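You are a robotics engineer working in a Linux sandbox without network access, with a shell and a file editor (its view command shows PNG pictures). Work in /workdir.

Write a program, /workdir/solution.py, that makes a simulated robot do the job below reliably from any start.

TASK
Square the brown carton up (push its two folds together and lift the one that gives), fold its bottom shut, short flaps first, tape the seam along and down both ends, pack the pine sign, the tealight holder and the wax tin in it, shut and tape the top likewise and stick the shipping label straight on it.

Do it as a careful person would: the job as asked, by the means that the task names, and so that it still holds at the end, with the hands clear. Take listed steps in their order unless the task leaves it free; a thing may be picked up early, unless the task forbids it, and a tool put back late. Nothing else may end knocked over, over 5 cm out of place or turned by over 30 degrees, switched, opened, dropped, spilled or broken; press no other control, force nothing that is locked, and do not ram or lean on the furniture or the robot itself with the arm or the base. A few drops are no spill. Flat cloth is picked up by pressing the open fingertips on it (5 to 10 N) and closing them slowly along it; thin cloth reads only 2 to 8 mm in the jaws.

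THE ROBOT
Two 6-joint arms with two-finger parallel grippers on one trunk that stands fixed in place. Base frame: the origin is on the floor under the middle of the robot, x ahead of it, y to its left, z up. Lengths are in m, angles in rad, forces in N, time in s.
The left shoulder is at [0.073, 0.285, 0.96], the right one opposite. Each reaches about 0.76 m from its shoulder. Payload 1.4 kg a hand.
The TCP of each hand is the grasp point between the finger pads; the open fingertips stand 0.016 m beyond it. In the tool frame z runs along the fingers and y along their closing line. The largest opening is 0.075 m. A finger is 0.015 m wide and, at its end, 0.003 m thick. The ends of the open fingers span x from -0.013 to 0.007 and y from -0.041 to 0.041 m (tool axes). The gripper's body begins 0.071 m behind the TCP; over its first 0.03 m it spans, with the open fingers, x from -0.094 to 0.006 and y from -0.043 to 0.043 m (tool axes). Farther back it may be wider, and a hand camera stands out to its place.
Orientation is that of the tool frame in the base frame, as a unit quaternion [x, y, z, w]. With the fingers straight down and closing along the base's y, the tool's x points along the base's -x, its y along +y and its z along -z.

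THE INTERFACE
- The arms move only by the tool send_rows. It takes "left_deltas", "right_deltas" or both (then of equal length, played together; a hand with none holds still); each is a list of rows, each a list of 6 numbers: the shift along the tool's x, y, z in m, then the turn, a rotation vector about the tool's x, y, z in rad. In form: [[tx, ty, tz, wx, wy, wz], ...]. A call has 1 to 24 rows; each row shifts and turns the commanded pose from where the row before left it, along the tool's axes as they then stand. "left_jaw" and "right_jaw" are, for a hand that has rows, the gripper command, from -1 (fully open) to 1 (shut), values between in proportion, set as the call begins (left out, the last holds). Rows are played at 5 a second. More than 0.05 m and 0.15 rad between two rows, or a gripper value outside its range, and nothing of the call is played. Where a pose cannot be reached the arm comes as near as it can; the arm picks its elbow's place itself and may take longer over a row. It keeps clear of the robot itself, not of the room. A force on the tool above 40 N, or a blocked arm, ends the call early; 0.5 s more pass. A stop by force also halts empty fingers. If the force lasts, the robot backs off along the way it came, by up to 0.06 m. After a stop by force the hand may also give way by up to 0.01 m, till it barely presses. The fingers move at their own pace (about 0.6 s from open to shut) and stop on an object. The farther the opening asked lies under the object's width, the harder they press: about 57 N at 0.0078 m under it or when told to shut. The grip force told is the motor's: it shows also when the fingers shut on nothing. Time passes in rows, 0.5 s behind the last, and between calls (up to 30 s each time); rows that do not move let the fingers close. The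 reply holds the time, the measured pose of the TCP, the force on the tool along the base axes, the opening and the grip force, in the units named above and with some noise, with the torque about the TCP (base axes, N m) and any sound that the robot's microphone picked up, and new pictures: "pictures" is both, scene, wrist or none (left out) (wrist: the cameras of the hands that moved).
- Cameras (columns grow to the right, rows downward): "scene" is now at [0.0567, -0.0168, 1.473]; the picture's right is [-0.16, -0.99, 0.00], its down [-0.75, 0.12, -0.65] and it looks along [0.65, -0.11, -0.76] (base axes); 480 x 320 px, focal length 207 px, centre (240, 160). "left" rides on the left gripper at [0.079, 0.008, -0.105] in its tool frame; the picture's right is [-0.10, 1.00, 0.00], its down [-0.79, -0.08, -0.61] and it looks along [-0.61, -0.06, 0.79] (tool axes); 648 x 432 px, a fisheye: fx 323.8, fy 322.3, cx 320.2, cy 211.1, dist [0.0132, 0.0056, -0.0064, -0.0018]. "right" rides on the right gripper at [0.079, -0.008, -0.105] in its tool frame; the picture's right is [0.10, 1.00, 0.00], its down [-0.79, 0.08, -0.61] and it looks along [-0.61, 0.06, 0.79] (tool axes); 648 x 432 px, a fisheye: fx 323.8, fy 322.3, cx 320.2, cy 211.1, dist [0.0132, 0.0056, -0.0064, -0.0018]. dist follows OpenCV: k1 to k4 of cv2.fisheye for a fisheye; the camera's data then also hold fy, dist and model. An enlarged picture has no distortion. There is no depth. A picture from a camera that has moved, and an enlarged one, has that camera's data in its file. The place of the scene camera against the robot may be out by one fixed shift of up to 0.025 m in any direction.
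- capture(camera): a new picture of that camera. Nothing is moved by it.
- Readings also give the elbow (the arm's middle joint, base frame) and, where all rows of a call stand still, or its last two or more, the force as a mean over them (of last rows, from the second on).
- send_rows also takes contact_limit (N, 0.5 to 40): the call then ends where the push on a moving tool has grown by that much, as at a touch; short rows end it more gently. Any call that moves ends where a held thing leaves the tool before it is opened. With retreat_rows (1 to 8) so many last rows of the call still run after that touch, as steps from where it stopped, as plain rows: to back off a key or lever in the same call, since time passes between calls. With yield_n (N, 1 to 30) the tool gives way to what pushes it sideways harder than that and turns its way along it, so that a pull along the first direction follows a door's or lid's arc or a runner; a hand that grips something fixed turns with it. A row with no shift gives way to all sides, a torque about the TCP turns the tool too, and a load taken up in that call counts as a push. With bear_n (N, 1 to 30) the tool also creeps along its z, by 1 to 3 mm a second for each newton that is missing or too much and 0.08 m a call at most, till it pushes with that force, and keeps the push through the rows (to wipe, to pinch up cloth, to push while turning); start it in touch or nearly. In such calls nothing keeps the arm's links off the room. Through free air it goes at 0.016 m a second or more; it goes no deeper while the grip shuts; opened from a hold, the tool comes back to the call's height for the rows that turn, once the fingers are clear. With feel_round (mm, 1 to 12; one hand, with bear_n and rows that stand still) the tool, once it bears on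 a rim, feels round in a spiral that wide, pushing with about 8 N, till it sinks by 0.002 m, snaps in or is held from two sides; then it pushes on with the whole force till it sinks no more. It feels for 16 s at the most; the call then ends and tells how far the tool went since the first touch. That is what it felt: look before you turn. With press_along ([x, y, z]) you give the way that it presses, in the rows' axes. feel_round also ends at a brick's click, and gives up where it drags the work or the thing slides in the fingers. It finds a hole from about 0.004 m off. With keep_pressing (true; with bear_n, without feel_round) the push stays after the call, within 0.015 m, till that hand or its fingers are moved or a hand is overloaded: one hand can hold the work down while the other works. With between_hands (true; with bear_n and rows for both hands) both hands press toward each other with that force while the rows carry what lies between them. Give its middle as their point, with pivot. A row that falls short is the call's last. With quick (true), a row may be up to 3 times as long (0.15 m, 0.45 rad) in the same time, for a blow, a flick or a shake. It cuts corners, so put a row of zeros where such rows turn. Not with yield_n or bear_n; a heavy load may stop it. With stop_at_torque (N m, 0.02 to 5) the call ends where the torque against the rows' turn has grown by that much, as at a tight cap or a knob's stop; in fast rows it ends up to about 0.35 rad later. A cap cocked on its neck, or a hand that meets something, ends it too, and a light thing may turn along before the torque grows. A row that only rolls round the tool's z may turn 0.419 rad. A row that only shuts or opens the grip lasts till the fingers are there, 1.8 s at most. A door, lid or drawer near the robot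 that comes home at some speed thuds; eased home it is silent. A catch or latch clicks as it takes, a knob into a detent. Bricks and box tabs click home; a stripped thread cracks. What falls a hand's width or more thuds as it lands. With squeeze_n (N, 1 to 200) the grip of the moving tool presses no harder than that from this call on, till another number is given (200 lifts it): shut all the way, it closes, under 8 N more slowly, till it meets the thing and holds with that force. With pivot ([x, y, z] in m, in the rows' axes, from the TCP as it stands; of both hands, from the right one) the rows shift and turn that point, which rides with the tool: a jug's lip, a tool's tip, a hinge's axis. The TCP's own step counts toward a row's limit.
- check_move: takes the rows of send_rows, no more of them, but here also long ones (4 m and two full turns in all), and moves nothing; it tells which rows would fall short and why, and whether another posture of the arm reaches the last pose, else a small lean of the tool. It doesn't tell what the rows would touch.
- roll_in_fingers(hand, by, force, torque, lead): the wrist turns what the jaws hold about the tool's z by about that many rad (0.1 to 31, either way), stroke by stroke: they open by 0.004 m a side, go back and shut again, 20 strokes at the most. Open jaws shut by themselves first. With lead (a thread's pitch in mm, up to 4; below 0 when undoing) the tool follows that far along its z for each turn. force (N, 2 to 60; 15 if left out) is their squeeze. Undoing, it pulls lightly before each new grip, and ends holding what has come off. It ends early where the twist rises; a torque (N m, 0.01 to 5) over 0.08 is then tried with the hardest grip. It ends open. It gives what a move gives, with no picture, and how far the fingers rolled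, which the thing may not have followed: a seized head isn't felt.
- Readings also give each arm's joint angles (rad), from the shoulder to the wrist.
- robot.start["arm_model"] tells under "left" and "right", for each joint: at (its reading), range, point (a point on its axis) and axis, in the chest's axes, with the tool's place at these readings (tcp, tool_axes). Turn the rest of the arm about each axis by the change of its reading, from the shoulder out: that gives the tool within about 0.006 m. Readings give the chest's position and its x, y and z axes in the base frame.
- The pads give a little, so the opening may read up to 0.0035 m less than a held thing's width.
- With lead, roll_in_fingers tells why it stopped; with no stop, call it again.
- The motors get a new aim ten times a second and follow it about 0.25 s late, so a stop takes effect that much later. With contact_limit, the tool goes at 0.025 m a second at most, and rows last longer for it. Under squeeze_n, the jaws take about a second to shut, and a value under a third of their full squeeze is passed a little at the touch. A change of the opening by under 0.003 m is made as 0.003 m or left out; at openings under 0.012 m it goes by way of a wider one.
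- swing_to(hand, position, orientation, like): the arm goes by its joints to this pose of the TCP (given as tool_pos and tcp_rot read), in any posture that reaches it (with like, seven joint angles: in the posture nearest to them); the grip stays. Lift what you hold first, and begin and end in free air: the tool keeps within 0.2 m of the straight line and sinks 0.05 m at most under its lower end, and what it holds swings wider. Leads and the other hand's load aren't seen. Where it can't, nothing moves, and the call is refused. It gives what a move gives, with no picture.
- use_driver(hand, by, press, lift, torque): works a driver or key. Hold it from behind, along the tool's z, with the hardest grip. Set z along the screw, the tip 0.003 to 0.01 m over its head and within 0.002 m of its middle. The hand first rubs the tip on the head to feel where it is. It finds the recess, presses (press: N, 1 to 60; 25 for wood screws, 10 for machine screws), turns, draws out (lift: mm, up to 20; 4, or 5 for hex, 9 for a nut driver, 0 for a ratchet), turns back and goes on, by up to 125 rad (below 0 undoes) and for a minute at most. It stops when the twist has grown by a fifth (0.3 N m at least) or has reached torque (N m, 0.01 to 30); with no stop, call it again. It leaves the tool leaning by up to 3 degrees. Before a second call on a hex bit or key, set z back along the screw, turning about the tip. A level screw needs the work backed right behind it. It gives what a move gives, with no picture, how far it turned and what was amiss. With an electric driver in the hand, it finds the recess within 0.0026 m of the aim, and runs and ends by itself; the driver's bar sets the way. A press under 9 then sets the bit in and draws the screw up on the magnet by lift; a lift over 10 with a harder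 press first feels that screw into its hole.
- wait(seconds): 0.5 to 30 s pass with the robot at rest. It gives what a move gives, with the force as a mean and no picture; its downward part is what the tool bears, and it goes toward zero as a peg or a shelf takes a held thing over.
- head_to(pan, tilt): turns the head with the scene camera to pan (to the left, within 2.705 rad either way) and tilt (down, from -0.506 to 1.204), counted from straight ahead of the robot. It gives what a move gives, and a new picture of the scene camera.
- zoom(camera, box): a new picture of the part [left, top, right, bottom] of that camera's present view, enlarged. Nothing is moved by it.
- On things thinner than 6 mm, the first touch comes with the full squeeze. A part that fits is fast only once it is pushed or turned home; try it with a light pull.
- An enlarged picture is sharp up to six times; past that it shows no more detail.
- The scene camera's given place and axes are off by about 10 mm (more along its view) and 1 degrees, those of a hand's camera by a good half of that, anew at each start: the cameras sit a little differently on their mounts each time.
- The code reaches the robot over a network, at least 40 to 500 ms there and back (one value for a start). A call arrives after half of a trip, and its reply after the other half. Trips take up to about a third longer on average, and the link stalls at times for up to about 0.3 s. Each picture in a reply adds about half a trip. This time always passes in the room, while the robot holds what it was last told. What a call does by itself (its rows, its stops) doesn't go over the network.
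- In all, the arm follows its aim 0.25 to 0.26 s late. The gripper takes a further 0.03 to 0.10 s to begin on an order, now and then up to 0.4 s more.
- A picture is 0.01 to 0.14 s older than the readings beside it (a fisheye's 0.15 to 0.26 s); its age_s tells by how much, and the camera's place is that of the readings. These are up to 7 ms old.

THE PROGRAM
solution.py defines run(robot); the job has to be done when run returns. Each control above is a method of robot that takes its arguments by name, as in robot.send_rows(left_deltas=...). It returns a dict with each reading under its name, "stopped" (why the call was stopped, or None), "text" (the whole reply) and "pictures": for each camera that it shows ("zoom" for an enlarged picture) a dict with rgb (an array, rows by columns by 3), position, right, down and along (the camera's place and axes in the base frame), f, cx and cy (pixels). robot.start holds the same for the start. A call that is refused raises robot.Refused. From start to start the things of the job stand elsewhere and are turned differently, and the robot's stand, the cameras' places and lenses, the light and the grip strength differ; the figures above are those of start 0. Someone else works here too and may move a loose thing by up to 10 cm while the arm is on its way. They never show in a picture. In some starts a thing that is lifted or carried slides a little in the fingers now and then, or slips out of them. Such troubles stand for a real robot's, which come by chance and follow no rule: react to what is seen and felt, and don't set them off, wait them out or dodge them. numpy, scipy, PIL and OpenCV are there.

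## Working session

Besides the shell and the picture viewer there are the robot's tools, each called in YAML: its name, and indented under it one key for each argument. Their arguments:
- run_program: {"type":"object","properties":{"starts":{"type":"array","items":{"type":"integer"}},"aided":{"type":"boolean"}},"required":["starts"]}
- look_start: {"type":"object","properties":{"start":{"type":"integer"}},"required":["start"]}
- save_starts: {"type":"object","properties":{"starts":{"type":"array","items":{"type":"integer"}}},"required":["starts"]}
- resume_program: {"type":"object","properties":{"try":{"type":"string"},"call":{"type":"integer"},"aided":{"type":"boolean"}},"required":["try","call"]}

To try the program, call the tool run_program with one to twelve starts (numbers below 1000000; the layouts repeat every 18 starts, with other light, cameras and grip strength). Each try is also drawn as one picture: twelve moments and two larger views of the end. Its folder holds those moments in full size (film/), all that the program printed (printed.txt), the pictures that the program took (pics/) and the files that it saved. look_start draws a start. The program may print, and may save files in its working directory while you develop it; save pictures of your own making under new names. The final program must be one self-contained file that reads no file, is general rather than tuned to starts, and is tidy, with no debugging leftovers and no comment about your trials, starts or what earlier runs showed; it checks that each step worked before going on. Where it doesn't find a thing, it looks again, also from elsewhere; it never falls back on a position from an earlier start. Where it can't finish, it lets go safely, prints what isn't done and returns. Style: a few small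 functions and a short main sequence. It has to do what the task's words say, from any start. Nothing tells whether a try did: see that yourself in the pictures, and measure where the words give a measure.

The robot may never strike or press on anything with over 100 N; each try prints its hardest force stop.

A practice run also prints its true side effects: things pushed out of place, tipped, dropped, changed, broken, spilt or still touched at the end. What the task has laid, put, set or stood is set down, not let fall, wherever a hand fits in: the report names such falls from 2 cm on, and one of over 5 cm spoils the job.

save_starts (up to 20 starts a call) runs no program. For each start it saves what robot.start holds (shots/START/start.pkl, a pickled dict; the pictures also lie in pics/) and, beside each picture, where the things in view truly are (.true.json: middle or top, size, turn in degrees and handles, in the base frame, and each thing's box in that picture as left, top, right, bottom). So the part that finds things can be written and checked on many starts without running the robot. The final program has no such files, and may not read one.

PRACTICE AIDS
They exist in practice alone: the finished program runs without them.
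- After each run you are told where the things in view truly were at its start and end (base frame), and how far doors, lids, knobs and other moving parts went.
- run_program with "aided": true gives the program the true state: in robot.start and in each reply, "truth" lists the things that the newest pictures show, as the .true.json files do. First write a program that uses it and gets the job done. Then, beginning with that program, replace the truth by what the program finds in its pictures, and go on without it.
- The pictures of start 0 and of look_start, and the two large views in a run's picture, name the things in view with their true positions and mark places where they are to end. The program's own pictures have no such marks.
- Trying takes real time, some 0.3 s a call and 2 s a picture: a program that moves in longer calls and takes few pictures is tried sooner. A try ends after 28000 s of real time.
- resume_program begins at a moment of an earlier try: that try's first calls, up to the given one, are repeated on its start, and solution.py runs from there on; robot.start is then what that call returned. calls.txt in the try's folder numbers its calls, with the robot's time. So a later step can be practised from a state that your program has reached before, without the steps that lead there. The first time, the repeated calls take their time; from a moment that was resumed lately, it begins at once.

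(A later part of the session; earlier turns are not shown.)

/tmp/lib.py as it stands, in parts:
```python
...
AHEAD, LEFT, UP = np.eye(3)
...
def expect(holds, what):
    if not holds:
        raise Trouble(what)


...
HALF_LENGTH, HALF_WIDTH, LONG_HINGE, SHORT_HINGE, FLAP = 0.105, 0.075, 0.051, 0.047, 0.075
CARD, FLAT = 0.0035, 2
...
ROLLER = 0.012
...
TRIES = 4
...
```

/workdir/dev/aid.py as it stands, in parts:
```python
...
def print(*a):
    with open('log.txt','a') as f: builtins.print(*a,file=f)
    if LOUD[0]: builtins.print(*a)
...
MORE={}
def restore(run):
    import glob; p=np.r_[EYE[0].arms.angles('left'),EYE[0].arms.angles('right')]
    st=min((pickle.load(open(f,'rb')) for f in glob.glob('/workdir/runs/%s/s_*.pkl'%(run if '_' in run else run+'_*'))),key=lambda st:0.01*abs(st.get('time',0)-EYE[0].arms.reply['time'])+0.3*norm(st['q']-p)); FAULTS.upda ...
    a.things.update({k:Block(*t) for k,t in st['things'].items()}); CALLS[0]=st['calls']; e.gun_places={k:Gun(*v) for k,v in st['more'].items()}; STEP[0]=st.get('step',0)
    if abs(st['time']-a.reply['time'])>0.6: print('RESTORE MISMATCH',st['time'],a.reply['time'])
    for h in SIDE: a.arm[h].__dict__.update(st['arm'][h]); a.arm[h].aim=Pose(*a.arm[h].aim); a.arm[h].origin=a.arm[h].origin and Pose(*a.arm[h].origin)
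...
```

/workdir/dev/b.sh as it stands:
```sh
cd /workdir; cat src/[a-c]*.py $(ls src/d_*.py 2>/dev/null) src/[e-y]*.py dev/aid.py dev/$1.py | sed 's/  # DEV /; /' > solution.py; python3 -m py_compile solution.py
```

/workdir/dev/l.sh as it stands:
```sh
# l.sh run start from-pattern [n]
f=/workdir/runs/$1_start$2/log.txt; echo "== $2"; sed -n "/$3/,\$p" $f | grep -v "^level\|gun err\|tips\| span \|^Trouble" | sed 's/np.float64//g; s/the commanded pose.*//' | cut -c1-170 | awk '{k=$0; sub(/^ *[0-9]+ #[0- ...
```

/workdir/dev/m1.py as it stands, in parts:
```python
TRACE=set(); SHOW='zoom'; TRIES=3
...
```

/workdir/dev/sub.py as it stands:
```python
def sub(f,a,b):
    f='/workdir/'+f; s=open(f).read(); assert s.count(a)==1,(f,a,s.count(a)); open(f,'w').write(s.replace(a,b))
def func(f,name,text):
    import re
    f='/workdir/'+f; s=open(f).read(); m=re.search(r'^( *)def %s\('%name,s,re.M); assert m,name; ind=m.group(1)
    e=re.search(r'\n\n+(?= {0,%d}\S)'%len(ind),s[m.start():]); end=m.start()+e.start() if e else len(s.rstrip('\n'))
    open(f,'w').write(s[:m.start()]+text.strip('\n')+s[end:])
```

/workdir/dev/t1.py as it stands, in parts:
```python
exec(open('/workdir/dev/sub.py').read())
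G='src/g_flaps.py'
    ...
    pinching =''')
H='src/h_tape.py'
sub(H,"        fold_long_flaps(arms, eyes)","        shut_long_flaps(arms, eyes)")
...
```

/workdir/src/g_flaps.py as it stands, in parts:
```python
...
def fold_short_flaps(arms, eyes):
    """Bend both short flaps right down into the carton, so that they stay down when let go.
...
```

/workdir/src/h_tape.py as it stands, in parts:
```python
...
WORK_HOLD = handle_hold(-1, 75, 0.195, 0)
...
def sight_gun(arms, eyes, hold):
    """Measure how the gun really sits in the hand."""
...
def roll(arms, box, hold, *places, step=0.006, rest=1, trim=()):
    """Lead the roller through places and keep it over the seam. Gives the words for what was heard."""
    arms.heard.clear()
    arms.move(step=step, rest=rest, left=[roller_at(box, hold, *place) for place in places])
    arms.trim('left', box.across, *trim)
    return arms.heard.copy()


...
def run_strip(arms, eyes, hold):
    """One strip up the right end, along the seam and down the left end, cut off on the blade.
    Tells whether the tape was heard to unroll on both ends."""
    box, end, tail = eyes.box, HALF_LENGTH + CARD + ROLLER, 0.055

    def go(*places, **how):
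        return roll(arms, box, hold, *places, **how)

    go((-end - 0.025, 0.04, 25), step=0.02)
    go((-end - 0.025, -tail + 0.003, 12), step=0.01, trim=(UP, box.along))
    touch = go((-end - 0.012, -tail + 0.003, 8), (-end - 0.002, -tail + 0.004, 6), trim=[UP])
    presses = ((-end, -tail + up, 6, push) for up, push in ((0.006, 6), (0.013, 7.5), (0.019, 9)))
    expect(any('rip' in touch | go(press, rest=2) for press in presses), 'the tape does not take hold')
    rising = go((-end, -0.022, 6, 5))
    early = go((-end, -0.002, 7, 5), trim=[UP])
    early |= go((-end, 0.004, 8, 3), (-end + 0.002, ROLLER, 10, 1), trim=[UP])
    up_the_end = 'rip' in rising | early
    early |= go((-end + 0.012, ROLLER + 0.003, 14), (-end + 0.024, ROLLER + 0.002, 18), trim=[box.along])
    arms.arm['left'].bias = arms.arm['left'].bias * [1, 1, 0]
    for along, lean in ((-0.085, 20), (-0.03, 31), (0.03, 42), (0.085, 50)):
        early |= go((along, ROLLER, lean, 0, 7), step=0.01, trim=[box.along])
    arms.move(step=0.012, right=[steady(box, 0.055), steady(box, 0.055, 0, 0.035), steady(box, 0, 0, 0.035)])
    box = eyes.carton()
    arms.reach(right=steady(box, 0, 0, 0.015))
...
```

```bash
cd /workdir && cat dev/aid.py && cat src/c_things.py
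```

```text
# ======== development only: truth-backed eyes, logging ========
import pickle, os
np.set_printoptions(precision=3, suppress=True, linewidth=160)
def carton_fit(th):
    def model(x):
        K=Rot.from_rotvec(x[3:6]).as_matrix(); H,L,W=K.T; a=x[6]; d=-np.cos(a)*L+np.sin(a)*W; n=np.sin(a)*L+np.cos(a)*W; o=x[:3]
        side={'front':(o-0.075*d-0.00175*W,L,0.051),'back':(o+0.075*d+0.00175*W,-L,0.051),'left':(o+0.105*L+0.00175*n,d,0.047),'right':(o-0.105*L-0.00175*n,-d,0.047)}
        r=[]
        for k,(p,ax,h) in side.items():
            t=th.get('brown carton %s wall'%k)
            if t: r+=[*(p-t['centre']),*(0.1*(H+t['axis'])),0.1*(a-np.radians(180-t['now'] if k=='back' else t['now']))]
            for e,sg in (('bottom',1),('top',-1)):
                t=th.get('brown carton %s %s flap'%(k,e))
                if t: r+=[*(p-sg*h*H-t['pivot']),*(0.1*(sg*ax-t['axis']))]
        return r+[1e-5*(a-np.pi/2)]*7
    top=None
    for b in (0,1.57,-1.57,3.0):
        s=least_squares(model,[0.4,0,0.82,0,b,0,1.4])
        if top is None or s.cost<top.cost: top=s
        if top.cost<2e-5: break
    x=top.x
    return x[:3],Rot.from_rotvec(x[3:6]).as_matrix(),np.degrees(x[6])
def true_carton(th,old):
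    o,K,a=carton_fit(th); yaw=yaw_of(K[:,1])-90; H=yawed(yaw).T@K[:,0]
    pitch=np.degrees(np.arctan2(-H[2],H[0])); turns=int(round(pitch/90))%4
    foot=on_table(o+(0.075*cos(a)*K[:,1] if turns==0 else 0))
    names={1:('front bottom','back bottom','left bottom','right bottom'),3:('back top','front top','left top','right top')}.get(turns)
    flaps=tuple(th.get('brown carton %s flap'%n,{'now':old.flaps[i]})['now'] for i,n in enumerate(names)) if names else (0,0,0,0)
    box=Carton(foot,yaw,turns,a,flaps)
    return box,(wrap(pitch,90),np.degrees(np.arcsin(K[2,1])),o[2]-box.middle[2])
def true_gun(t,G0):
    c=np.array(t['centre']); d=np.array(t['handles'][0])-c
    def f(w):
        G=Rot.from_rotvec(w).as_matrix()@G0; n=G[:,0]
        return [*((G@[-0.0935,-0.017,0]-d)/0.0005),(np.degrees(np.arccos(np.clip(G[2,2],-1,1)))-t['tilt'])/0.3,*(0.02*w),wrap(yaw_of(n)-t['yaw'])/0.5]
    G=yawed(t['yaw']) if t['tilt']<3 else Rot.from_rotvec(least_squares(f,np.zeros(3)).x).as_matrix()@G0
    return Gun(c+G@[0.1415,-0.0505,0],G)
def true_block(t):
    lo,hi=t['foot_top_z']; return Block(np.array([*t['centre'][:2],(lo+hi)/2]),yawed(t['yaw']),np.array([*t['size'][:2],hi-lo])/2)
LAST={}
def overlay(v,name,*shapes):
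    im=(v.picture['rgb']*(0.65+0.35*v.open)[...,None]).astype(np.uint8)
    for s in shapes:
        for u in v.project(Sketch(s,v.eye,0.005).points): cv2.circle(im,tuple(int(k) for k in np.round(u)),0,(0,255,255),-1)
    cv2.putText(im,'%d %s'%(CALLS[0],name),(4,14),0,0.5,(255,255,0),1); cv2.imwrite('o_%04d.jpg'%CALLS[0],im[...,::-1])
def show_box(b): return '%d (%.3f %.3f) y%.0f a%.0f%s'%(b.turns,*b.foot[:2],b.yaw,b.skew,np.round(b.flaps).astype(int) if b.turns%2 else '')
class DevEyes(Eyes):
    said=None
    def look(s,*a,**k):
        s.view=v=Eyes.look(s,*a,**k); import sys; pic=dict(v.picture); pic['rgb']=cv2.imencode('.png',pic['rgb'])[1]
        with open('data.pkl','ab') as f:
            pickle.dump(dict(tag=sys._getframe(1).f_code.co_name,call=CALLS[0],pic=pic,truth=LAST.get('truth'),mount=s.mount.copy(),box=s.box and tuple(s.box),hidden=s.hidden(k.get('with_load',True)),
                whole=None if s.whole.picture is getattr(s,'kept',None) else s.whole.picture,pose={h:s.arms.reading(h) for h in SIDE},things={k:tuple(t) for k,t in s.things.items()}),f)
        s.kept=s.whole.picture; return v
    def th(s): return {t['name']:t for t in LAST.get('truth') or []}
    def shows_carton(s,view,box,plainly):
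        ok=Eyes.shows_carton(s,view,box,plainly); q=view.quality(solid(box.faces()),'card'); overlay(view,show_box(box)+' q%.2f %.2f %.2f'%q,solid(box.faces())); text='BOX '+show_box(box); th=s.th()
        if sum('wall' in n or 'flap' in n for n in th)>=4:
            t,off=true_carton(th,box); e=1000*(box.foot-t.foot)[:2]
            if t.turns!=box.turns or np.abs(e).max()>6 or abs(t.yaw-box.yaw)>2.5 or abs(t.skew-box.skew)>2.5 or np.abs(np.subtract(t.flaps,box.flaps)).max()>6: text+=' TRUE '+show_box(t)
            if max(abs(off[0]),abs(off[1]))>2.5: text+=' OFF %.0f %.0f'%off[:2]
        else: text+=' ?'
        if not ok or q[1]<0.13: text+=' Q %.2f %.2f %.2f'%q
        if not ok or s.said is None or s.said.turns!=box.turns or norm(s.said.foot-box.foot)>0.004 or np.abs(carton_numbers(s.said)-carton_numbers(box)).max()>2.5 or 'TRUE' in text: log(s.arms,text)
        s.said=box; return ok
    def gun(s):
        try: g=Eyes.gun(s)
        except Trouble: overlay(s.view,'no gun'); raise
        overlay(s.view,'gun q%.2f %.2f %.2f'%s.view.quality(gun_shape(g),'red'),gun_shape(g)); t=s.th().get('red tape gun')
        if t and norm(g.roller-true_gun(t,g.axes).roller)>0.007: log(s.arms,'gun err %s tilt %s'%(np.round(1000*(g.roller-true_gun(t,g.axes).roller)),t['tilt']))
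        return g
    def held_gun(s,guess):
        try: g=Eyes.held_gun(s,guess)
        except Trouble: overlay(s.view,'no held gun',gun_shape(guess)); raise
        overlay(s.view,'held q%.2f %.2f %.2f'%s.view.quality(gun_shape(g),'red'),gun_shape(g)); t=s.th().get('red tape gun')
        log(s.arms,'held gun off %s %s true %s'%(np.round(1000*(g.roller-guess.roller)),np.degrees(Rot.from_matrix(g.axes@guess.axes.T).as_rotvec()).round(),np.round(1000*(true_gun(t,g.axes).roller-guess.roller)) if t else '?'))
        return g
import builtins
LOUD=[False]
def print(*a):
    with open('log.txt','a') as f: builtins.print(*a,file=f)
    if LOUD[0]: builtins.print(*a)
def say(*a):
    print(*a)
    if not LOUD[0]: builtins.print(*a)
def troubled(arms,eyes,title,trouble):
    import traceback; tb=traceback.extract_tb(trouble.__traceback__)
    say('#%d T %s: %s'%(CALLS[0],'>'.join(f.name for f in tb[1:] if f.name not in ('g','expect','move','traced_move','call')),str(trouble)[:110])); save()
    if eyes.whole is not None: overlay(eyes.look(eyes.box.middle+0.04*UP,0.27),'trouble')
def steps(arms,eyes,last=99):
    while STEP[0]<min(last+1,len(STEPS)):
        log(arms,'STEP %d %s'%(STEP[0],STEPS[STEP[0]][0])); save()
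        if not attempt(arms,eyes,*STEPS[STEP[0]]): say('FAILED step',STEP[0],'#%d'%CALLS[0]); return
        STEP[0]+=1
    save(); say('DONE to step',STEP[0]-1,'#%d'%CALLS[0])
def log(arms,text): print('%4.0f #%d %s'%(arms.reply['time'],CALLS[0],text))
CALLS=[0]
class Counted:
    def __init__(s,r): s._r=r; s.start=r.start; s.Refused=r.Refused
    def __getattr__(s,n):
        def call(**k):
            CALLS[0]+=1; r=getattr(s._r,n)(**k); LAST['truth']=r.get('truth')
            extra=[l for l in r.get('text','').split('\n') if l and not l.startswith(('time','left','right','chest','head','stops so far','stopped in','picture','zoom','truth'))]
            extra+=[l.replace('out of reach, approached as far as the arm can:','') for l in r.get('text','').split('\n') if 'out of reach' in l]
            if extra and n=='send_rows': print('     #%d'%CALLS[0],' | '.join(extra)[:150])
            return r
        return call
def traced(name):
    f=globals()[name]
    def g(arms,*a,**k):
        log(arms,'> '+name); save(); return f(arms,*a,**k)
    g.__name__=name; globals()[name]=g
for n in 'lay_out push_folds press_over shift stand_up lay_down ease_short_flaps fold_short_flaps shut_long_flaps crease_long_flap tow pick_gun tack run_strip pick_good draw_near stow_good peel_label lay_label rub_label let_go'.split(): traced(n)
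CROP=np.s_[80:293,160:480]; ONLY=None; TRACE=set(); SHOW='wrist'; FORCES=False; SPLIT=0; LOCAL=False
def fmt(v): return '('+' '.join('%d'%round(k) for k in v)+')'
_move=Arms.move
def move(s,*a,**k):
    import sys; fr=sys._getframe(1); name=fr.f_code.co_name
    n=min([len(k[h]) if isinstance(k[h],list) else 1 for h in SIDE if h in k])
    if name in TRACE and SPLIT and n>SPLIT:
        for i in range(0,n,SPLIT): traced_move(s,name,*a,**{**k,'rest':k.get('rest',0) if i+SPLIT>=n else 0,**{h:k[h][i:i+SPLIT] for h in SIDE if h in k}})
    else: traced_move(s,name,*a,**k)
def traced_move(s,name,*a,**k):
    _move(s,*a,**k)
    if name in TRACE:
        hands=[h for h in SIDE if h in k]; text=' '.join('%s%s%s'%(h[0].upper(),fmt(1000*s.lag(h)),'F'+fmt(s.reply[h+'_force']) if FORCES else '') for h in hands); th={}
        for h in ([h for h in hands if ONLY in (None,h)] if SHOW=='wrist' else [SHOW] if SHOW in ('zoom','left','right') else []):
            if h=='zoom': v=EYE[0].look(np.mean([s.aim(h).point for h in hands],0),0.16); im=v.picture['rgb'].copy()
            else: r=s.robot.capture(camera=h); im=cv2.resize(r['pictures'][h]['rgb'][CROP],(480,320),interpolation=cv2.INTER_CUBIC); im=(255*(im/255)**0.7).astype(np.uint8)
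            th.update({t['name']:t for t in LAST['truth'] or []})
            cv2.putText(im,'%d %s %s'%(CALLS[0],name,h),(4,14),0,0.5,(255,255,0),1); cv2.imwrite('o_%04d.jpg'%CALLS[0],im[...,::-1])
        if sum('wall' in n or 'flap' in n for n in th)>=2:
            t,off=true_carton(th,EYE[0].box); text+=' T '+show_box(t)+(' OFF %.0f %.0f %.3f'%off if max(abs(off[0]),abs(off[1]),500*abs(off[2]))>2.5 else '')
            if LOCAL:
                o,K,_=carton_fit(th); text+=' in '+' '.join(fmt(1000*K.T@(s.where(h)-o))+fmt(100*K.T@s.reading(h)[1][:,2]) for h in hands)
            elif t.turns==0: text+=''.join(' %s%.0f'%(''.join(w[0] for w in n.split()[2:4]),v['now']) for n,v in th.items() if 'flap' in n and abs(v['now'])>1)
        if 'red tape gun' in th and len(s.arm['left'].held):
            b=EYE[0].box; g0=MORE.get('hold',WORK_HOLD).gun(*s.reading('left')); g=true_gun(th['red tape gun'],g0.axes)
            text+=' G%s rot%s apart %.0f'%(fmt(1000*(g.roller-b.top)@b.axes),fmt(np.degrees(Rot.from_matrix(g.axes@g0.axes.T).as_rotvec())@b.axes),1000*apart(s.body('left'),s.body('right')))
        log(s,' .%s %s'%(name[:5],text))
Arms.move=move; EYE=[]
_play=Arms.play
def play(s,aims,jaws):
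    import sys; n=_play(s,aims,jaws)
    for h in aims[0]:
        p,R=s.arm[h].command; tcp,A,_=chain(h,s.angles(h),AS_TOLD)
        if norm(p-tcp)>0.032 or norm(s.reply[h+'_force'])>15+norm(s.aim(h).force):
            with open('defl.txt','a') as f: builtins.print(CALLS[0],sys._getframe(4).f_code.co_name,h,'%.0f %.2f %.1f %.1f'%(1000*norm(p-tcp),Rot.from_matrix(R.T@A).magnitude(),norm(s.aim(h).force),norm(s.reply[h+'_force'])),(solve(h,p,R,AS_TOLD)[0]-s.angles(h)).round(2),file=f)
    return n
Arms.play=play
_route=Arms.route
def route(s,hand,goal,other,ignore):
    q=_route(s,hand,goal,other,ignore); b=s.arm[hand].balls(q); g=np.minimum(s.clearance(b,ignore),apart(b,other))
    if g.min()<min(0.012,g[0]-0.004,g[-1]-0.004): print('     #%d ROUTE'%CALLS[0],hand,np.round(1000*g[::2]).astype(int))
    return q
Arms.route=route
_row=Arm.row
def row(s,aim):
    q,m=joints(s.name,[aim])
    if m[0]<-0.03 and CALLS[0]!=getattr(s,'warned',None): s.warned=CALLS[0]; print('     #%d REACH'%CALLS[0],s.name,aim.point,q[0].round(1),m.round(2))
    return _row(s,aim)
Arm.row=row

STEP=[0]
def save(name=None):
    e=EYE[0]; a=e.arms
    if e.whole is None: return
    st=dict(e={k:(tuple(v) if isinstance(v,tuple) else v) for k,v in e.__dict__.items() if k in('mount','box','site','table_edge','lying_gun','label_side','pan','lifted')},whole=e.whole.picture,
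        things={k:tuple(t) for k,t in a.things.items()},arm={h:{k:(tuple(v) if k in ('aim','origin') and v is not None else v) for k,v in a.arm[h].__dict__.items()} for h in SIDE},calls=CALLS[0],time=a.reply['time'],at=np.r_[a.reading('left')[0],a.reading('right')[0]],
        more={k:tuple(v) for k,v in e.gun_places.items()},step=STEP[0],faults=dict(FAULTS),q=np.r_[a.angles('left'),a.angles('right')])
    pickle.dump(st,open('s_%d.pkl'%CALLS[0],'wb'))
    if name: log(a,'saved '+name)
MORE={}
def restore(run):
    import glob; p=np.r_[EYE[0].arms.angles('left'),EYE[0].arms.angles('right')]
    st=min((pickle.load(open(f,'rb')) for f in glob.glob('/workdir/runs/%s/s_*.pkl'%(run if '_' in run else run+'_*'))),key=lambda st:0.01*abs(st.get('time',0)-EYE[0].arms.reply['time'])+0.3*norm(st['q']-p)); FAULTS.update(st['faults']); e=EYE[0]; a=e.arms; e.__dict__.update(st['e']); e.box=Carton(*e.box); e.lying_gun=Gun(*e.lying_gun); e.whole=View(st['whole'],e.mount)
    a.things.update({k:Block(*t) for k,t in st['things'].items()}); CALLS[0]=st['calls']; e.gun_places={k:Gun(*v) for k,v in st['more'].items()}; STEP[0]=st.get('step',0)
    if abs(st['time']-a.reply['time'])>0.6: print('RESTORE MISMATCH',st['time'],a.reply['time'])
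    for h in SIDE: a.arm[h].__dict__.update(st['arm'][h]); a.arm[h].aim=Pose(*a.arm[h].aim); a.arm[h].origin=a.arm[h].origin and Pose(*a.arm[h].origin)
def run(robot):
    import traceback
    robot=Counted(robot); arms=Arms(robot)
    EYE.append(EYES(robot,arms))
    try: main(arms,EYE[0])
    except Trouble as e: say('#%d TROUBLE %s'%(CALLS[0],e))
    except Exception: say(traceback.format_exc()[-700:])
    robot.head_to(pan=2.5,tilt=-0.4)
EYES=DevEyes

def peek(arms,hand,eye,target,name='peek'):
    """wrist camera at eye looking at target"""
    c=np.array([0.079,0,-0.105]); v=unit(np.array([-0.61,0,0.79])); C=frame(v,np.array([0.79,0,0.61])); best_=None
    for spin in range(0,360,20):
        R=frame(target-eye,UP+0.01*AHEAD)@yawed(spin)@C.T; p=Pose(eye,R,ZERO,c); r=arms.room(opening=0,**{hand:[p]})
        if best_ is None or r>best_[0]: best_=r,p
    if best_[0]<0: print('peek no room',best_[0]); return
    arms.travel(opening=0,**{hand:best_[1]}); im=arms.robot.capture(camera=hand)['pictures'][hand]['rgb']; im=cv2.resize(im[56:376,84:564],(480,320)); im=(255*(im/255)**0.7).astype(np.uint8)
    cv2.putText(im,'%d %s %s'%(CALLS[0],name,hand),(4,14),0,0.5,(255,255,0),1); cv2.imwrite('o_%04d.jpg'%CALLS[0],im[...,::-1])
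def ends(arms,eyes):
    b=eyes.box
    for h in SIDE: peek(arms,h,b.top+SIDE[h]*0.27*b.along+0.12*UP-0.05*b.across,b.top+SIDE[h]*0.105*b.along-0.03*UP)
    arms.park()
# ---------------------------------------------------------------- the things

LYING, BOTTOM_UP, LYING_TAPED, UPRIGHT = range(4)
NEAR, FAR, LEFT_END, RIGHT_END = range(4)
HALF_LENGTH, HALF_WIDTH, LONG_HINGE, SHORT_HINGE, FLAP = 0.105, 0.075, 0.051, 0.047, 0.075
CARD, FLAT = 0.0035, 2
OPEN, SHUT = (0, 0, 0, 0), (90, 90, 90, 90)


class Carton(namedtuple('Carton', 'foot yaw turns skew flaps taped', defaults=(90, OPEN, False))):
    """foot: the middle of the side it rests on. turns: how often it has been tipped away from the robot; a fraction if it leans.
    skew: the angle between its walls. flaps: how far the four flaps that point up are folded in; taped: whether for good."""

    @property
    def axes(self):
        return yawed(self.yaw)

    @property
    def across(self):
        return self.axes[:, 0]

    @property
    def along(self):
        return self.axes[:, 1]

    @property
    def tilt(self):
        return 90 * (self.turns - BOTTOM_UP)

    @property
    def middle(self):
        if self.turns == LYING:
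            return self.foot + HALF_WIDTH * (sin(self.skew) * UP - cos(self.skew) * self.along) + CARD * UP
        if self.turns == UPRIGHT:
            return self.foot + 0.054 * UP
        return self.foot + ((LONG_HINGE + FLAP) * cos(self.tilt) + (HALF_WIDTH + CARD) * sin(self.tilt)) * UP

    @property
    def top(self):
        return self.middle + 0.053 * UP

    def fold(self, skew):
        """Where the fold that gives is, with the lying carton opened to skew."""
        return self.foot - (HALF_LENGTH + 0.15 * cos(skew)) * self.along + (0.15 * sin(skew) + CARD) * UP

    def faces(self):
        """Walls and flaps, each as a corner and two sides."""
        axis, along, side = (self.axes @ turn(LEFT, 90 * self.turns)).T
        slant = sin(self.skew) * side - cos(self.skew) * along
        end = sin(self.skew) * along + cos(self.skew) * side
        sign = -1 if self.turns == UPRIGHT else 1
        walls = [(-sign * HALF_WIDTH * slant, 2 * HALF_LENGTH * along, -sign * side, LONG_HINGE),
                 (sign * HALF_WIDTH * slant, 2 * HALF_LENGTH * along, sign * side, LONG_HINGE),
                 (HALF_LENGTH * along, 2 * HALF_WIDTH * slant, end, SHORT_HINGE),
                 (-HALF_LENGTH * along, 2 * HALF_WIDTH * slant, -end, SHORT_HINGE)]
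        bottom = self.flaps if self.turns == BOTTOM_UP else OPEN if self.turns == LYING else SHUT
        top = self.flaps if self.turns == UPRIGHT else OPEN
        faces = []
        for (middle, run, out, hinge), *angles in zip(walls, bottom, top):
            corner = self.middle + middle + 0.003 * out - run / 2
            faces.append((corner - hinge * axis, run, 2 * hinge * axis))
            faces += [(corner + k * hinge * axis + 0.015 * run, 0.97 * run, FLAP * (k * cos(a) * axis - sin(a) * out))
                      for k, a in zip((-1, 1), angles)]
        return np.array(faces)

    def corners(self):
        faces = self.faces()
        return np.vstack([faces[:, 0] + a * faces[:, 1] + b * faces[:, 2] for a in (0, 0.5, 1) for b in (0, 1)])

    def block(self):
        corners = self.corners() @ self.axes
        return Block(self.axes @ (corners.max(0) + corners.min(0)) / 2, self.axes, np.ptp(corners, axis=0) / 2)


ROLLER = 0.012
ROLL = np.array([-0.109, 0.059, 0])
GUN_BALLS = [(x, 0.0335, 0, 0.016) for x in np.linspace(-0.165, -0.282, 5)] + [(-0.025, 0.018, 0, 0.026), (-0.06, 0.03, 0, 0.028)]
GUN_BALLS = np.array(GUN_BALLS + [(*(ROLL + 0.028 * yawed(a)[0]), 0.03) for a in range(0, 360, 60)])


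class Gun(namedtuple('Gun', 'roller axes')):
    """The tape gun. Its x runs from the handle to the roller, its y toward the roll's side."""

    @property
    def hub(self):
        return self.roller + self.axes @ (ROLL + 0.026 * UP)

    def block(self):
        return Block(self.roller + self.axes @ [-0.1415, 0.0505, 0], self.axes, np.array([0.154, 0.063, 0.029]))


class Hold(namedtuple('Hold', 'at axes')):
    """The gun's roller and axes in the tool's axes."""

    def pose(self, gun, force=ZERO):
        return Pose(gun.roller, gun.axes @ self.axes.T, force, self.at)

    def gun(self, tcp, axes):
        return Gun(tcp + axes @ self.at, axes @ self.axes)

    def load(self):
        held = np.column_stack([self.at + GUN_BALLS[:, :3] @ self.axes.T, GUN_BALLS[:, 3]])
        return held, 4.5, self.at + self.axes @ [-0.125, 0.045, 0]


def handle_hold(side, slant, behind, above):
    """A hold on the handle, with the hand's camera toward the roller (side -1) or away from it (side 1).
    A hand that slants over the roll has to hold farther behind and higher, to keep off it."""
    z, y = np.array([cos(slant), 0, -sin(slant)]), side * LEFT
    axes = np.array([np.cross(y, z), y, z])
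    return Hold(-axes @ ([-behind, 0.0335, above] + 0.002 * z), axes)


GOODS = {'pine sign': (0.14, 0.05, 0.019), 'tealight holder': (0.052, 0.052, 0.04), 'wax tin': (0.056, 0.056, 0.028)}
LABEL = (0.114, 0.076, 0.0002)
```

```bash
cd /workdir && sh dev/l.sh 227 330 "STEP 6" 75; sh dev/l.sh 227 326 "STEP 4" 30
```

```text
== 330
 405 #210 STEP 6 shutting and taping the bottom
 405 #211 > shut_long_flaps
 405 #212 > tow
 434 #225 BOX 1 (0.383 0.028) y-22 a89[-6  0 89 97]
 435 #227 BOX 1 (0.401 0.027) y-26 a89[-6  0 89 97]
 438 #230 BOX 1 (0.400 0.027) y-27 a90[-1 -1 88 91] TRUE 1 (0.401 0.026) y-27 a90[-1 -2 90 98]
 438 #230 > crease_long_flap
 438 #231 BOX 1 (0.400 0.027) y-27 a90[-1 -1 88 91] TRUE 1 (0.401 0.026) y-27 a90[-1 -2 90 98]
 458 #240 BOX 1 (0.402 0.024) y-36 a92[51  8 89 95]
 458 #240 > tow
 467 #243 BOX 1 (0.402 0.024) y-36 a92[48  8 89 96] ?
 480 #251 BOX 1 (0.406 0.034) y-27 a92[48  8 89 96] TRUE 1 (0.405 0.031) y-27 a89[47  9 90 98]
 482 #253 BOX 1 (0.399 0.036) y-25 a92[48  8 89 96] TRUE 1 (0.397 0.031) y-24 a88[47 10 90 98] Q 0.97 0.14 0.65
 482 #254 BOX 1 (0.397 0.032) y-24 a87[47 13 89 91] TRUE 1 (0.397 0.031) y-24 a88[47 10 90 98]
 487 #257 BOX 1 (0.399 0.033) y-24 a87[47  8 90 89] TRUE 1 (0.398 0.031) y-24 a88[47  6 90 98]
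 487 #257 > crease_long_flap
 487 #258 BOX 1 (0.399 0.033) y-24 a87[47  8 90 89] TRUE 1 (0.398 0.031) y-24 a88[47  6 90 98]
 496 #261 BOX 1 (0.399 0.033) y-24 a87[47  8 90 89] TRUE 1 (0.398 0.032) y-24 a88[47  6 90 98]
 505 #267 BOX 1 (0.412 0.038) y-26 a90[46 18 89 86] TRUE 1 (0.411 0.037) y-26 a90[47 16 89 97]
 505 #267 > crease_long_flap
 505 #268 BOX 1 (0.412 0.038) y-26 a90[46 18 89 86] TRUE 1 (0.411 0.037) y-26 a90[47 16 89 97]
 522 #277 BOX 1 (0.410 0.036) y-29 a90[48 46 90 88] TRUE 1 (0.409 0.035) y-29 a91[47 47 90 97]
 531 #280 BOX 1 (0.410 0.036) y-29 a90[48 46 90 88] TRUE 1 (0.410 0.035) y-29 a91[47 47 90 97]
 540 #287 BOX 1 (0.402 0.037) y-29 a91[86 91 90 90] TRUE 1 (0.401 0.034) y-28 a90[90 90 93 97]
 540 #287 > pick_gun
 547 #291 pick held up 1
 551 #295 BOX 1 (0.402 0.037) y-29 a91[87 91 90 90] TRUE 1 (0.402 0.034) y-28 a90[91 91 96 97]
 559 #298 held gun off [ 0. -2.  3.] [-0. -0.  0.] true [ 3. -0. -0.]
 559 #298 > tack
     #300 heard: rip
     #301 heard: rip
     #302 heard: rip
     #303 heard: snap
 572 #305 BOX 1 (0.408 0.037) y-29 a90[87 93 90 90] TRUE 1 (0.407 0.037) y-29 a90[91 91 95 98]
 572 #306 BOX 1 (0.408 0.038) y-29 a90[90 90 90 90] TRUE 1 (0.407 0.037) y-29 a90[91 91 95 98]
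 585 #311 held gun off [ 1. -0. -0.] [-1. -0.  1.] true [ 3.  1. -3.]
 585 #311 > run_strip
#317 T seal>run_strip: the tape does not take hold
 596 #318 > let_go
     #321 ROUTE left [15 17 27 36 78 95 84 67 37]
 612 #324 down 22 held up 3 F(1 0 -1)
 614 #325 down 11 held up 3 F(1 0 0)
 615 #326 down 2 held up 3 F(2 1 0)
 616 #327 down -7 held up 8 F(0 0 2)
 627 #336 BOX 1 (0.465 0.046) y-55 a90[90 90 90 90] ?
 627 #339 > shift
{'left': (44, 58, 90), 'right': (44, 70, 90)} [-0.09, 0.012]
     #340 REACH left [0.612 0.156 0.877] [ 0.   1.4  0.2  1.7 -0.8 -1.7] [-0.17]
     #341 REACH left [0.595 0.139 0.884] [ 0.   1.4  0.2  1.9 -0.8 -1.7] [-0.38]
 639 #343 BOX 1 (0.465 0.045) y-55 a90[90 90 90 90] TRUE 1 (0.463 0.044) y-55 a90[90 90 92 98]
     #343 REACH left [0.578 0.125 0.888] [-0.   1.4  0.2  2.  -0.8 -1.8] [-0.48]
     #344 REACH left [0.559 0.112 0.888] [-0.   1.4  0.2  2.  -0.9 -1.8] [-0.46]
     #345 REACH left [0.554 0.108 0.9  ] [-0.1  1.4  0.2  2.  -0.9 -1.8] [-0.48]
     #346 REACH left [0.451 0.124 0.895] [-0.1  0.4  2.   0.7 -1.  -2.5] [-0.44]
     #347 REACH left [0.451 0.124 0.887] [-0.1  0.4  2.   0.7 -1.  -2.5] [-0.44]
 649 #349 BOX 1 (0.420 0.047) y-27 a90[90 90 90 90] TRUE 1 (0.419 0.046) y-27 a90[90 90 92 97]
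 649 #349 > shift
{'left': (44, 70, -90), 'right': (44, 70, 90)} [0.012, 0.012]
 649 #350 BOX 1 (0.420 0.047) y-27 a90[90 90 90 90] TRUE 1 (0.419 0.046) y-27 a90[90 90 92 97]
     #350 REACH left [0.452 0.164 0.951] [ 0.1  0.5  1.8  1.  -1.  -2.2] [-0.11]
 658 #353 BOX 1 (0.420 0.047) y-27 a90[90 90 90 90] TRUE 1 (0.419 0.046) y-27 a90[90 90 92 97]
 668 #359 BOX 1 (0.400 0.031) y-29 a90[90 90 90 90] TRUE 1 (0.399 0.029) y-30 a90[90 90 91 97]
 672 #360 > pick_gun
 679 #364 pick held up 2
 690 #371 held gun off [ 1. -5.  5.] [-2. -0.  1.] true [ 5. -1.  1.]
 700 #375 held gun off [-2.  1.  0.] [ 1.  1. -0.] true [ 3.  1. -4.]
 700 #375 > run_strip
#381 T seal>run_strip: the tape does not take hold
 712 #382 > let_go
 727 #388 down 22 held up 5 F(1 0 -1)
 728 #389 down 11 held up 4 F(2 0 0)
 729 #390 down 2 held up 5 F(0 -1 -1)
 731 #391 down -7 held up 10 F(2 0 1)
 742 #400 BOX 1 (0.451 0.039) y-56 a90[90 90 90 90] ?
 742 #403 > shift
== 326
 377 #175 STEP 4 easing the short bottom flaps
 377 #175 > ease_short_flaps
 386 #179 BOX 1 (0.369 -0.015) y0 a84[-3  0 -1  0] Q 0.86 0.16 0.71
 414 #189 STEP 5 folding the short bottom flaps
 414 #190 BOX 1 (0.373 -0.013) y2 a88[  0  -3 -16 -12]
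 442 #203 BOX 1 (0.352 -0.001) y0 a89[56 -6 91 96] TRUE 1 (0.393 -0.043) y74 a41[ 1 -3  0  3] Q 0.95 -0.00 0.29
 442 #204 BOX 1 (0.415 0.008) y-1 a76[ 15  97 -12 -11] TRUE 1 (0.393 -0.043) y74 a41[ 1 -3  0  3] Q 0.91 0.01 0.29
#204 T fold_short_flaps>carton>find_carton: the carton is not found
 442 #205 > let_go
 467 #216 BOX 1 (0.523 -0.125) y-4 a86[ -2  42   4 -11] ? Q 1.00 0.07 0.47
#216 T take_stock>find_carton: the carton is not found
 467 #217 > let_go
     #218 REACH left [0.219 0.501 1.029] [ 0.9  0.1  1.5  1.6 -0.   0.1] [-0.04]
 482 #225 BOX 1 (0.519 -0.125) y-4 a95[ 0  0 15 83] ? Q 1.00 0.07 0.50
#225 T take_stock>find_carton: the carton is not found
FAILED step 5 #226
```

```bash
cd /workdir && cat > dev/m3.py <<'E'
LOUD=[1]; TRACE={'roll'}; SHOW='zoom'; TRIES=1; FORCES=True
def main(arms,eyes):
    restore('227_start330')
    hold=sight_gun(arms,eyes,WORK_HOLD); MORE['hold']=hold
    print(run_strip(arms,eyes,hold))
E
sh dev/b.sh m3; ls runs/227_start330 | head -80 | tr '\n' ' '
```

```text
calls.txt data.pkl defl.txt film film.png log.txt o_0008.jpg o_0009.jpg o_0013.jpg o_0014.jpg o_0098.jpg o_0099.jpg o_0100.jpg o_0101.jpg o_0102.jpg o_0103.jpg o_0104.jpg o_0106.jpg o_0121.jpg o_0122.jpg o_0123.jpg o_0125.jpg o_0130.jpg o_0131.jpg o_0133.jpg o_0142.jpg o_0145.jpg o_0149.jpg o_0150.jpg o_0152.jpg o_0158.jpg o_0159.jpg o_0160.jpg o_0162.jpg o_0168.jpg o_0170.jpg o_0171.jpg o_0174.jpg o_0183.jpg o_0184.jpg o_0185.jpg o_0187.jpg o_0197.jpg o_0198.jpg o_0201.jpg o_0210.jpg o_0211.jpg o_0212.jpg o_0215.jpg o_0216.jpg o_0219.jpg o_0225.jpg o_0227.jpg o_0230.jpg o_0231.jpg o_0234.jpg o_0240.jpg o_0243.jpg o_0244.jpg o_0247.jpg o_0251.jpg o_0253.jpg o_0254.jpg o_0257.jpg o_0258.jpg o_0261.jpg o_0267.jpg o_0268.jpg o_0270.jpg o_0277.jpg o_0280.jpg o_0282.jpg o_0287.jpg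 o_0288.jpg o_0290.jpg o_0295.jpg o_0298.jpg o_0305.jpg o_0306.jpg o_0311.jpg 
```

resume_program:
  try: "227_start330"
  call: 311
  aided: true

```text
start 330: the program ran to its end; ended at 641 s after 46 calls; force stops 0; side effects: tape gun is still touched; order carton back bottom is still touched; picture: runs/228_start330/film.png
truly, at the start (base frame, m): pine sign middle [0.512, -0.523, 0.764], turned -168.0 degrees; brown carton inside top [0.466, 0.028, 0.818], turned -107.0 degrees; tealight holder middle [0.442, -0.414, 0.775], turned -174.0 degrees; wax tin middle [0.538, -0.396, 0.769], turned -170.0 degrees; shipping label middle [0.646, 0.452, 0.83], turned -87.0 degrees; brown carton left bottom flap middle [0.437, 0.069, 0.748], turned to 0.0 degrees (shut 90.0, open 0.0); brown carton front bottom flap middle [0.424, 0.041, 0.742], turned to 0.0 degrees (shut 90.0, open 0.0); brown carton left wall middle [0.518, 0.044, 0.748], turned to 2.0 degrees (shut 90.0, open 0.0); brown carton back bottom flap middle [0.38, -0.102, 0.751], turned to 0.0 degrees (shut 90.0, open 0.0); brown carton back wall middle [0.464, -0.128, 0.751], turned to 178.0 degrees (shut 90.0, open 0.0); brown carton left top flap middle [0.599, 0.019, 0.748], turned to 0.0 degrees (shut 90.0, open 0.0); brown carton front top flap middle [0.594, -0.011, 0.742], turned to 0.0 degrees (shut 90.0, open 0.0); brown carton back top flap middle [0.549, -0.155, 0.751], turned to 0.0 degrees (shut 90.0, open 0.0); red tape gun middle [0.582, 0.309, 0.784], turned 3.0 degrees; black work board middle [0.585, 0.377, 0.747], turned -87.0 degrees; red work board middle [0.5, -0.454, 0.747], turned -170.0 degrees
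truly, at the end (base frame, m): brown carton middle [0.357, 0.084, 0.866], turned -125.0 degrees; pine sign middle [0.512, -0.523, 0.764], turned -168.0 degrees; brown carton inside top [0.42, 0.04, 0.911], turned -125.0 degrees; tealight holder middle [0.442, -0.414, 0.775], turned -174.0 degrees; wax tin middle [0.538, -0.396, 0.769], turned -170.0 degrees; shipping label middle [0.646, 0.452, 0.83], turned -87.0 degrees; brown carton right bottom flap middle [0.381, -0.016, 0.908], turned to 97.8 degrees (shut 90.0, open 0.0); brown carton back bottom flap middle [0.452, 0.018, 0.917], turned to 90.7 degrees (shut 90.0, open 0.0); brown carton front bottom flap middle [0.388, 0.062, 0.917], turned to 90.4 degrees (shut 90.0, open 0.0); red tape gun middle [0.521, 0.192, 1.108], turned -125.0 degrees; brown carton right wall middle [0.359, -0.048, 0.866], turned to 90.0 degrees (shut 90.0, open 0.0); brown carton back wall middle [0.483, -0.003, 0.866], turned to 90.0 degrees (shut 90.0, open 0.0); brown carton left bottom flap middle [0.459, 0.097, 0.91], turned to 95.4 degrees (shut 90.0, open 0.0); brown carton left wall middle [0.481, 0.128, 0.867], turned to 90.0 degrees (shut 90.0, open 0.0); brown carton back top flap middle [0.484, -0.004, 0.778], turned to -1.2 degrees (shut 90.0, open 0.0); brown carton left top flap middle [0.481, 0.128, 0.782], turned to 0.7 degrees (shut 90.0, open 0.0)
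truly, parts that move: brown carton left bottom flap turns from 90 (shut) to 0 (open) degrees: 0 at the start, -43.9 to 164.8 on the way, 95.4 at the end; brown carton front bottom flap turns from 90 (shut) to 0 (open) degrees: 0 at the start, -2.4 to 90.8 on the way, 90.4 at the end; brown carton left wall turns from 90 (shut) to 0 (open) degrees: 2 at the start, 2 to 135 on the way, 90 at the end; brown carton back bottom flap turns from 90 (shut) to 0 (open) degrees: 0 at the start, -9.5 to 90.7 on the way, 90.7 at the end; brown carton back wall turns from 90 (shut) to 0 (open) degrees: 178 at the start, 45 to 178 on the way, 90 at the end; brown carton left top flap turns from 90 (shut) to 0 (open) degrees: 0 at the start, 0 to 1.8 on the way, 0.7 at the end; brown carton front top flap turns from 90 (shut) to 0 (open) degrees: 0 at the start, -6.6 to 5.4 on the way, 1 at the end; brown carton back top flap turns from 90 (shut) to 0 (open) degrees: 0 at the start, -2.8 to 4.1 on the way, -1.2 at the end
. -0.]
 585 #312 > run_strip
 588 #314  .roll L(-2 -12 -6)F(0 1 1) T 1 (0.407 0.036) y-29 a90[91 91 94 98] G(-4 -132 43) rot(1 1 0) apart 42
 591 #316  .roll L(-6 -10 -3)F(1 1 1) T 1 (0.407 0.036) y-28 a90[91 90 94 98] G(1 -129 -52) rot(1 0 -1) apart 37
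 593 #318  .roll L(1 2 0)F(-2 7 -8) T 1 (0.407 0.036) y-29 a90[90 90 93 90] G(1 -121 -54) rot(1 0 -1) apart 37
 595 #320  .roll L(-1 -5 1)F(-3 -4 -10) T 1 (0.408 0.036) y-29 a90[90 90 93 90] G(0 -121 -53) rot(0 0 -1) apart 35
     #321 heard: rip
 597 #322  .roll L(-2 -16 7)F(-4 -5 -10) T 1 (0.421 0.040) y-35 a90[90 90 93 90] G(-2 -112 -52) rot(0 0 -4) apart 38
     #323 heard: rip
 599 #324  .roll L(-2 -15 9)F(-4 -2 -10) T 1 (0.421 0.040) y-35 a90[90 90 93 90] G(-2 -113 -34) rot(0 0 -3) apart 37
     #325 heard: rip
 601 #326  .roll L(-7 -11 9)F(-5 -2 -10) T 1 (0.421 0.040) y-35 a90[90 90 92 90] G(2 -115 -14) rot(-1 0 -3) apart 33
 602 #328  .roll L(-13 -9 2)F(-1 -1 -10) T 1 (0.421 0.040) y-35 a90[90 90 92 98] G(7 -105 5) rot(1 0 -1) apart 27
 604 #330  .roll L(-3 -1 -7)F(6 -7 1) T 1 (0.421 0.040) y-35 a90[90 90 92 98] G(3 -97 18) rot(0 0 -1) apart 32
     #331 heard: rip
 606 #332  .roll L(6 7 1)F(2 -6 6) T 1 (0.421 0.040) y-35 a90[90 90 92 98] G(0 -96 11) rot(0 0 -1) apart 36
     #333 heard: rip
 608 #334  .roll L(-4 -6 3)F(-1 0 6) T 1 (0.421 0.040) y-35 a90[90 90 92 98] G(3 -25 12) rot(0 0 -1) apart 25
     #335 heard: rip
 611 #336  .roll L(2 2 2)F(-7 0 0) T 1 (0.421 0.040) y-35 a90[90 90 92 98] G(1 27 11) rot(0 0 -1) apart 56
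     #337 heard: rip
 613 #338  .roll L(1 2 3)F(-7 -3 0) T 1 (0.421 0.040) y-35 a90[90 90 92 98] G(1 81 11) rot(0 -1 -1) apart 107
 617 #340 BOX 1 (0.421 0.041) y-35 a90[90 90 90 90] TRUE 1 (0.421 0.040) y-35 a90[90 90 92 98]
     #345 heard: rip
 626 #346  .roll L(-3 -1 -2)F(-10 -3 -5) T 1 (0.421 0.040) y-35 a90[90 90 92 98] G(4 110 15) rot(0 -1 -1) apart 150
 628 #348  .roll L(-5 0 -4)F(1 0 0) T 1 (0.421 0.040) y-35 a90[90 90 92 98] G(6 124 -16) rot(0 -1 -1) apart 162
     #349 heard: rip
 630 #350  .roll L(9 5 -7)F(4 3 0) T 1 (0.418 0.039) y-35 a90[90 90 93 98] G(-1 116 -31) rot(1 -2 0) apart 154
     #351 heard: rip
 632 #352  .roll L(9 5 -7)F(2 4 0) T 1 (0.418 0.039) y-35 a90[90 91 94 98] G(-3 117 -48) rot(1 -1 0) apart 157
 635 #354  .roll L(-9 12 -3)F(10 5 -1) T 1 (0.418 0.039) y-35 a90[90 91 94 98] G(17 123 -52) rot(1 0 0) apart 126
     #355 heard: snap
 638 #356  .roll L(0 -7 20)F(-5 0 -10) T 1 (0.420 0.040) y-35 a90[90 91 95 90] G(-4 181 39) rot(1 0 0) apart 150
True
```

```bash
cd /workdir && python3 - <<'E'
exec(open('/workdir/dev/sub.py').read())
sub('src/h_tape.py','''    box, end, tail = eyes.box, HALF_LENGTH + CARD + ROLLER, 0.055

    def go(*places, **how):
        return roll(arms, box, hold, *places, **how)

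    go((-end - 0.025, 0.04, 25), step=0.02)
    go((-end - 0.025, -tail + 0.003, 12), step=0.01, trim=(UP, box.along))
    touch = go((-end - 0.012, -tail + 0.003, 8), (-end - 0.002, -tail + 0.004, 6), trim=[UP])
    presses = ((-end, -tail + up, 6, push) for up, push in ((0.006, 6), (0.013, 7.5), (0.019, 9)))
    expect(any('rip' in touch | go(press, rest=2) for press in presses), 'the tape does not take hold')
''','''    box, end, tail = eyes.box, HALF_LENGTH + CARD + ROLLER, 0.055

    def go(*places, **how):
        return roll(arms, box, hold, *places, **how)

    def takes_hold(depth, push):
        touch = go((-end - 0.012, -depth, 8), (-end - 0.002, -depth, 6), trim=[UP])
        return 'rip' in touch | go((-end, -depth, 6, push), rest=2)

    go((-end - 0.025, 0.04, 25), step=0.02)
    go((-end - 0.025, -0.046, 12), step=0.01, trim=(UP, box.along))
    expect(takes_hold(0.046, 6) or takes_hold(0.039, 7) or takes_hold(0.033, 9), 'the tape does not take hold')
''')
E
cat > dev/m3.py <<'E'
LOUD=[1]; TRACE={'fold_short_flaps'}; SHOW='zoom'; TRIES=1; FORCES=True
def main(arms,eyes):
    restore('227_start326')
    fold_short_flaps(arms,eyes)
E
sh dev/b.sh m3
```

```text
(no output)
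```

resume_program:
  try: "227_start326"
  call: 189
  aided: true

```text
start 326: the program ran to its end; ended at 484 s after 43 calls; force stops 0; side effects: none; picture: runs/229_start326/film.png
truly, at the start (base frame, m): brown carton middle [0.426, -0.121, 0.742], turned -82.0 degrees; pine sign middle [0.388, -0.499, 0.764], turned 94.0 degrees; brown carton inside top [0.382, -0.127, 0.818], turned -82.0 degrees; tealight holder middle [0.507, -0.446, 0.775], turned 88.0 degrees; wax tin middle [0.51, -0.544, 0.769], turned 92.0 degrees; shipping label middle [0.559, 0.344, 0.83], turned -91.0 degrees; black work board middle [0.493, 0.273, 0.747], turned -91.0 degrees; red tape gun middle [0.485, 0.205, 0.784], turned -1.0 degrees; label feeder middle [0.585, 0.344, 0.792], turned -91.0 degrees; red work board middle [0.458, -0.497, 0.747], turned 92.0 degrees; brown carton right bottom flap middle [0.367, -0.311, 0.744], turned to -0.0 degrees (shut 90.0, open 0.0); brown carton back bottom flap middle [0.359, -0.282, 0.751], turned to 0.0 degrees (shut 90.0, open 0.0); brown carton back wall middle [0.447, -0.269, 0.751], turned to 178.0 degrees (shut 90.0, open 0.0)
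truly, at the end (base frame, m): brown carton middle [0.329, 0.023, 0.866], turned -86.0 degrees; pine sign middle [0.388, -0.499, 0.764], turned 94.0 degrees; brown carton inside top [0.406, 0.028, 0.911], turned -86.0 degrees; tealight holder middle [0.507, -0.446, 0.775], turned 88.0 degrees; wax tin middle [0.51, -0.544, 0.769], turned 92.0 degrees; shipping label middle [0.559, 0.344, 0.83], turned -91.0 degrees; brown carton right bottom flap middle [0.412, -0.046, 0.901], turned to 107.5 degrees (shut 90.0, open 0.0); brown carton left bottom flap middle [0.4, 0.095, 0.902], turned to 107.0 degrees (shut 90.0, open 0.0); brown carton right wall middle [0.413, -0.082, 0.866], turned to 87.3 degrees (shut 90.0, open 0.0); brown carton left wall middle [0.399, 0.131, 0.866], turned to 87.3 degrees (shut 90.0, open 0.0); brown carton back bottom flap middle [0.486, 0.027, 0.955], turned to -5.0 degrees (shut 90.0, open 0.0); brown carton front bottom flap middle [0.328, 0.023, 0.955], turned to -1.3 degrees (shut 90.0, open 0.0); brown carton back wall middle [0.483, 0.026, 0.866], turned to 92.7 degrees (shut 90.0, open 0.0); brown carton right top flap middle [0.413, -0.083, 0.781], turned to -1.3 degrees (shut 90.0, open 0.0); brown carton left top flap middle [0.399, 0.13, 0.781], turned to 1.5 degrees (shut 90.0, open 0.0); brown carton back top flap middle [0.48, 0.026, 0.778], turned to 5.1 degrees (shut 90.0, open 0.0)
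truly, parts that move: brown carton right bottom flap turns from 90 (shut) to 0 (open) degrees: -0 at the start, -44.7 to 172 on the way, 107.5 at the end; brown carton back bottom flap turns from 90 (shut) to 0 (open) degrees: 0 at the start, -9.8 to 0.9 on the way, -5 at the end; brown carton back wall turns from 90 (shut) to 0 (open) degrees: 178 at the start, 45 to 178 on the way, 92.7 at the end; brown carton left wall turns from 90 (shut) to 0 (open) degrees: 2 at the start, 2 to 135 on the way, 87.3 at the end; brown carton left top flap turns from 90 (shut) to 0 (open) degrees: 0 at the start, 0 to 2.3 on the way, 1.5 at the end; brown carton front top flap turns from 90 (shut) to 0 (open) degrees: 0 at the start, -21.4 to 4.3 on the way, -9.3 at the end; brown carton left bottom flap turns from 90 (shut) to 0 (open) degrees: 0 at the start, -43.9 to 172 on the way, 107 at the end; brown carton front bottom flap turns from 90 (shut) to 0 (open) degrees: 0 at the start, -9.6 to 0.8 on the way, -1.3 at the end
 414 #189 > fold_short_flaps
 414 #190 BOX 1 (0.373 -0.013) y2 a88[  1  -3 -16 -12]
 427 #197  .fold_ L(3 -20 0)F(-7 14 5) R(1 21 2)F(-5 -13 7) T 1 (0.380 -0.013) y11 a79[-10 -10  50  50]
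 430 #199  .fold_ L(-6 1 -7)F(-6 4 1) R(-8 -16 -40)F(-7 -7 14) T 1 (0.425 0.003) y8 a87[ -8  -5 130  91]
 434 #201  .fold_ L(-8 -1 -30)F(-3 5 10) T 1 (0.425 0.003) y8 a87[ -8  -5 135  91]
 436 #203  .fold_ L(-3 0 -2)F(8 -7 4) T 1 (0.425 0.003) y8 a87[ -8  -5 135  91]
 439 #205  .fold_ R(-15 -14 -47)F(-6 1 18) T 1 (0.425 0.003) y8 a87[ -6  -5 134  85]
 441 #207  .fold_ R(-16 5 -41)F(0 -1 21) T 1 (0.425 0.004) y8 a88[ -7  -5 133  82]
 445 #209  .fold_ L(-4 2 1)F(0 -3 -4) R(-5 -1 2)F(0 1 -5) T 1 (0.413 0.024) y6 a87[-2 -5 93 53]
 445 #210 BOX 1 (0.365 0.023) y5 a74[  4   6  96 100] TRUE 1 (0.413 0.024) y6 a87[-2 -5 93 53] Q 0.95 0.06 0.57
 445 #211 BOX 1 (0.413 0.028) y5 a87[-2 -3 93 54]
 460 #218  .fold_ L(7 2 11)F(-8 2 -2) R(3 0 6)F(-6 -4 2) T 1 (0.411 0.026) y4 a87[-1 -5 80 74]
 464 #220  .fold_ L(-4 2 -4)F(-7 1 0) R(-2 -3 -6)F(-7 -3 0) T 1 (0.406 0.026) y4 a88[ -1  -5 148 145]
 467 #222  .fold_ L(-4 2 -3)F(-7 2 -1) T 1 (0.406 0.027) y4 a86[ -1  -5 172 148]
 470 #224  .fold_ L(-1 -3 4)F(8 -7 1) T 1 (0.406 0.028) y4 a86[ -1  -5 154 149]
 473 #226  .fold_ R(-1 -2 -4)F(-9 -5 -1) T 1 (0.406 0.025) y4 a86[ -1  -5 153 172]
 475 #228  .fold_ R(1 2 6)F(8 8 2) T 1 (0.406 0.025) y4 a86[ -1  -5 153 154]
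 479 #230  .fold_ L(-2 1 3)F(0 -2 -3) R(-1 -2 7)F(-1 1 -5) T 1 (0.406 0.024) y4 a87[ -1  -5 107 108]
 479 #231 BOX 1 (0.406 0.029) y4 a88[ -1  -3 101  98] TRUE 1 (0.406 0.024) y4 a87[ -1  -5 107 108]
```

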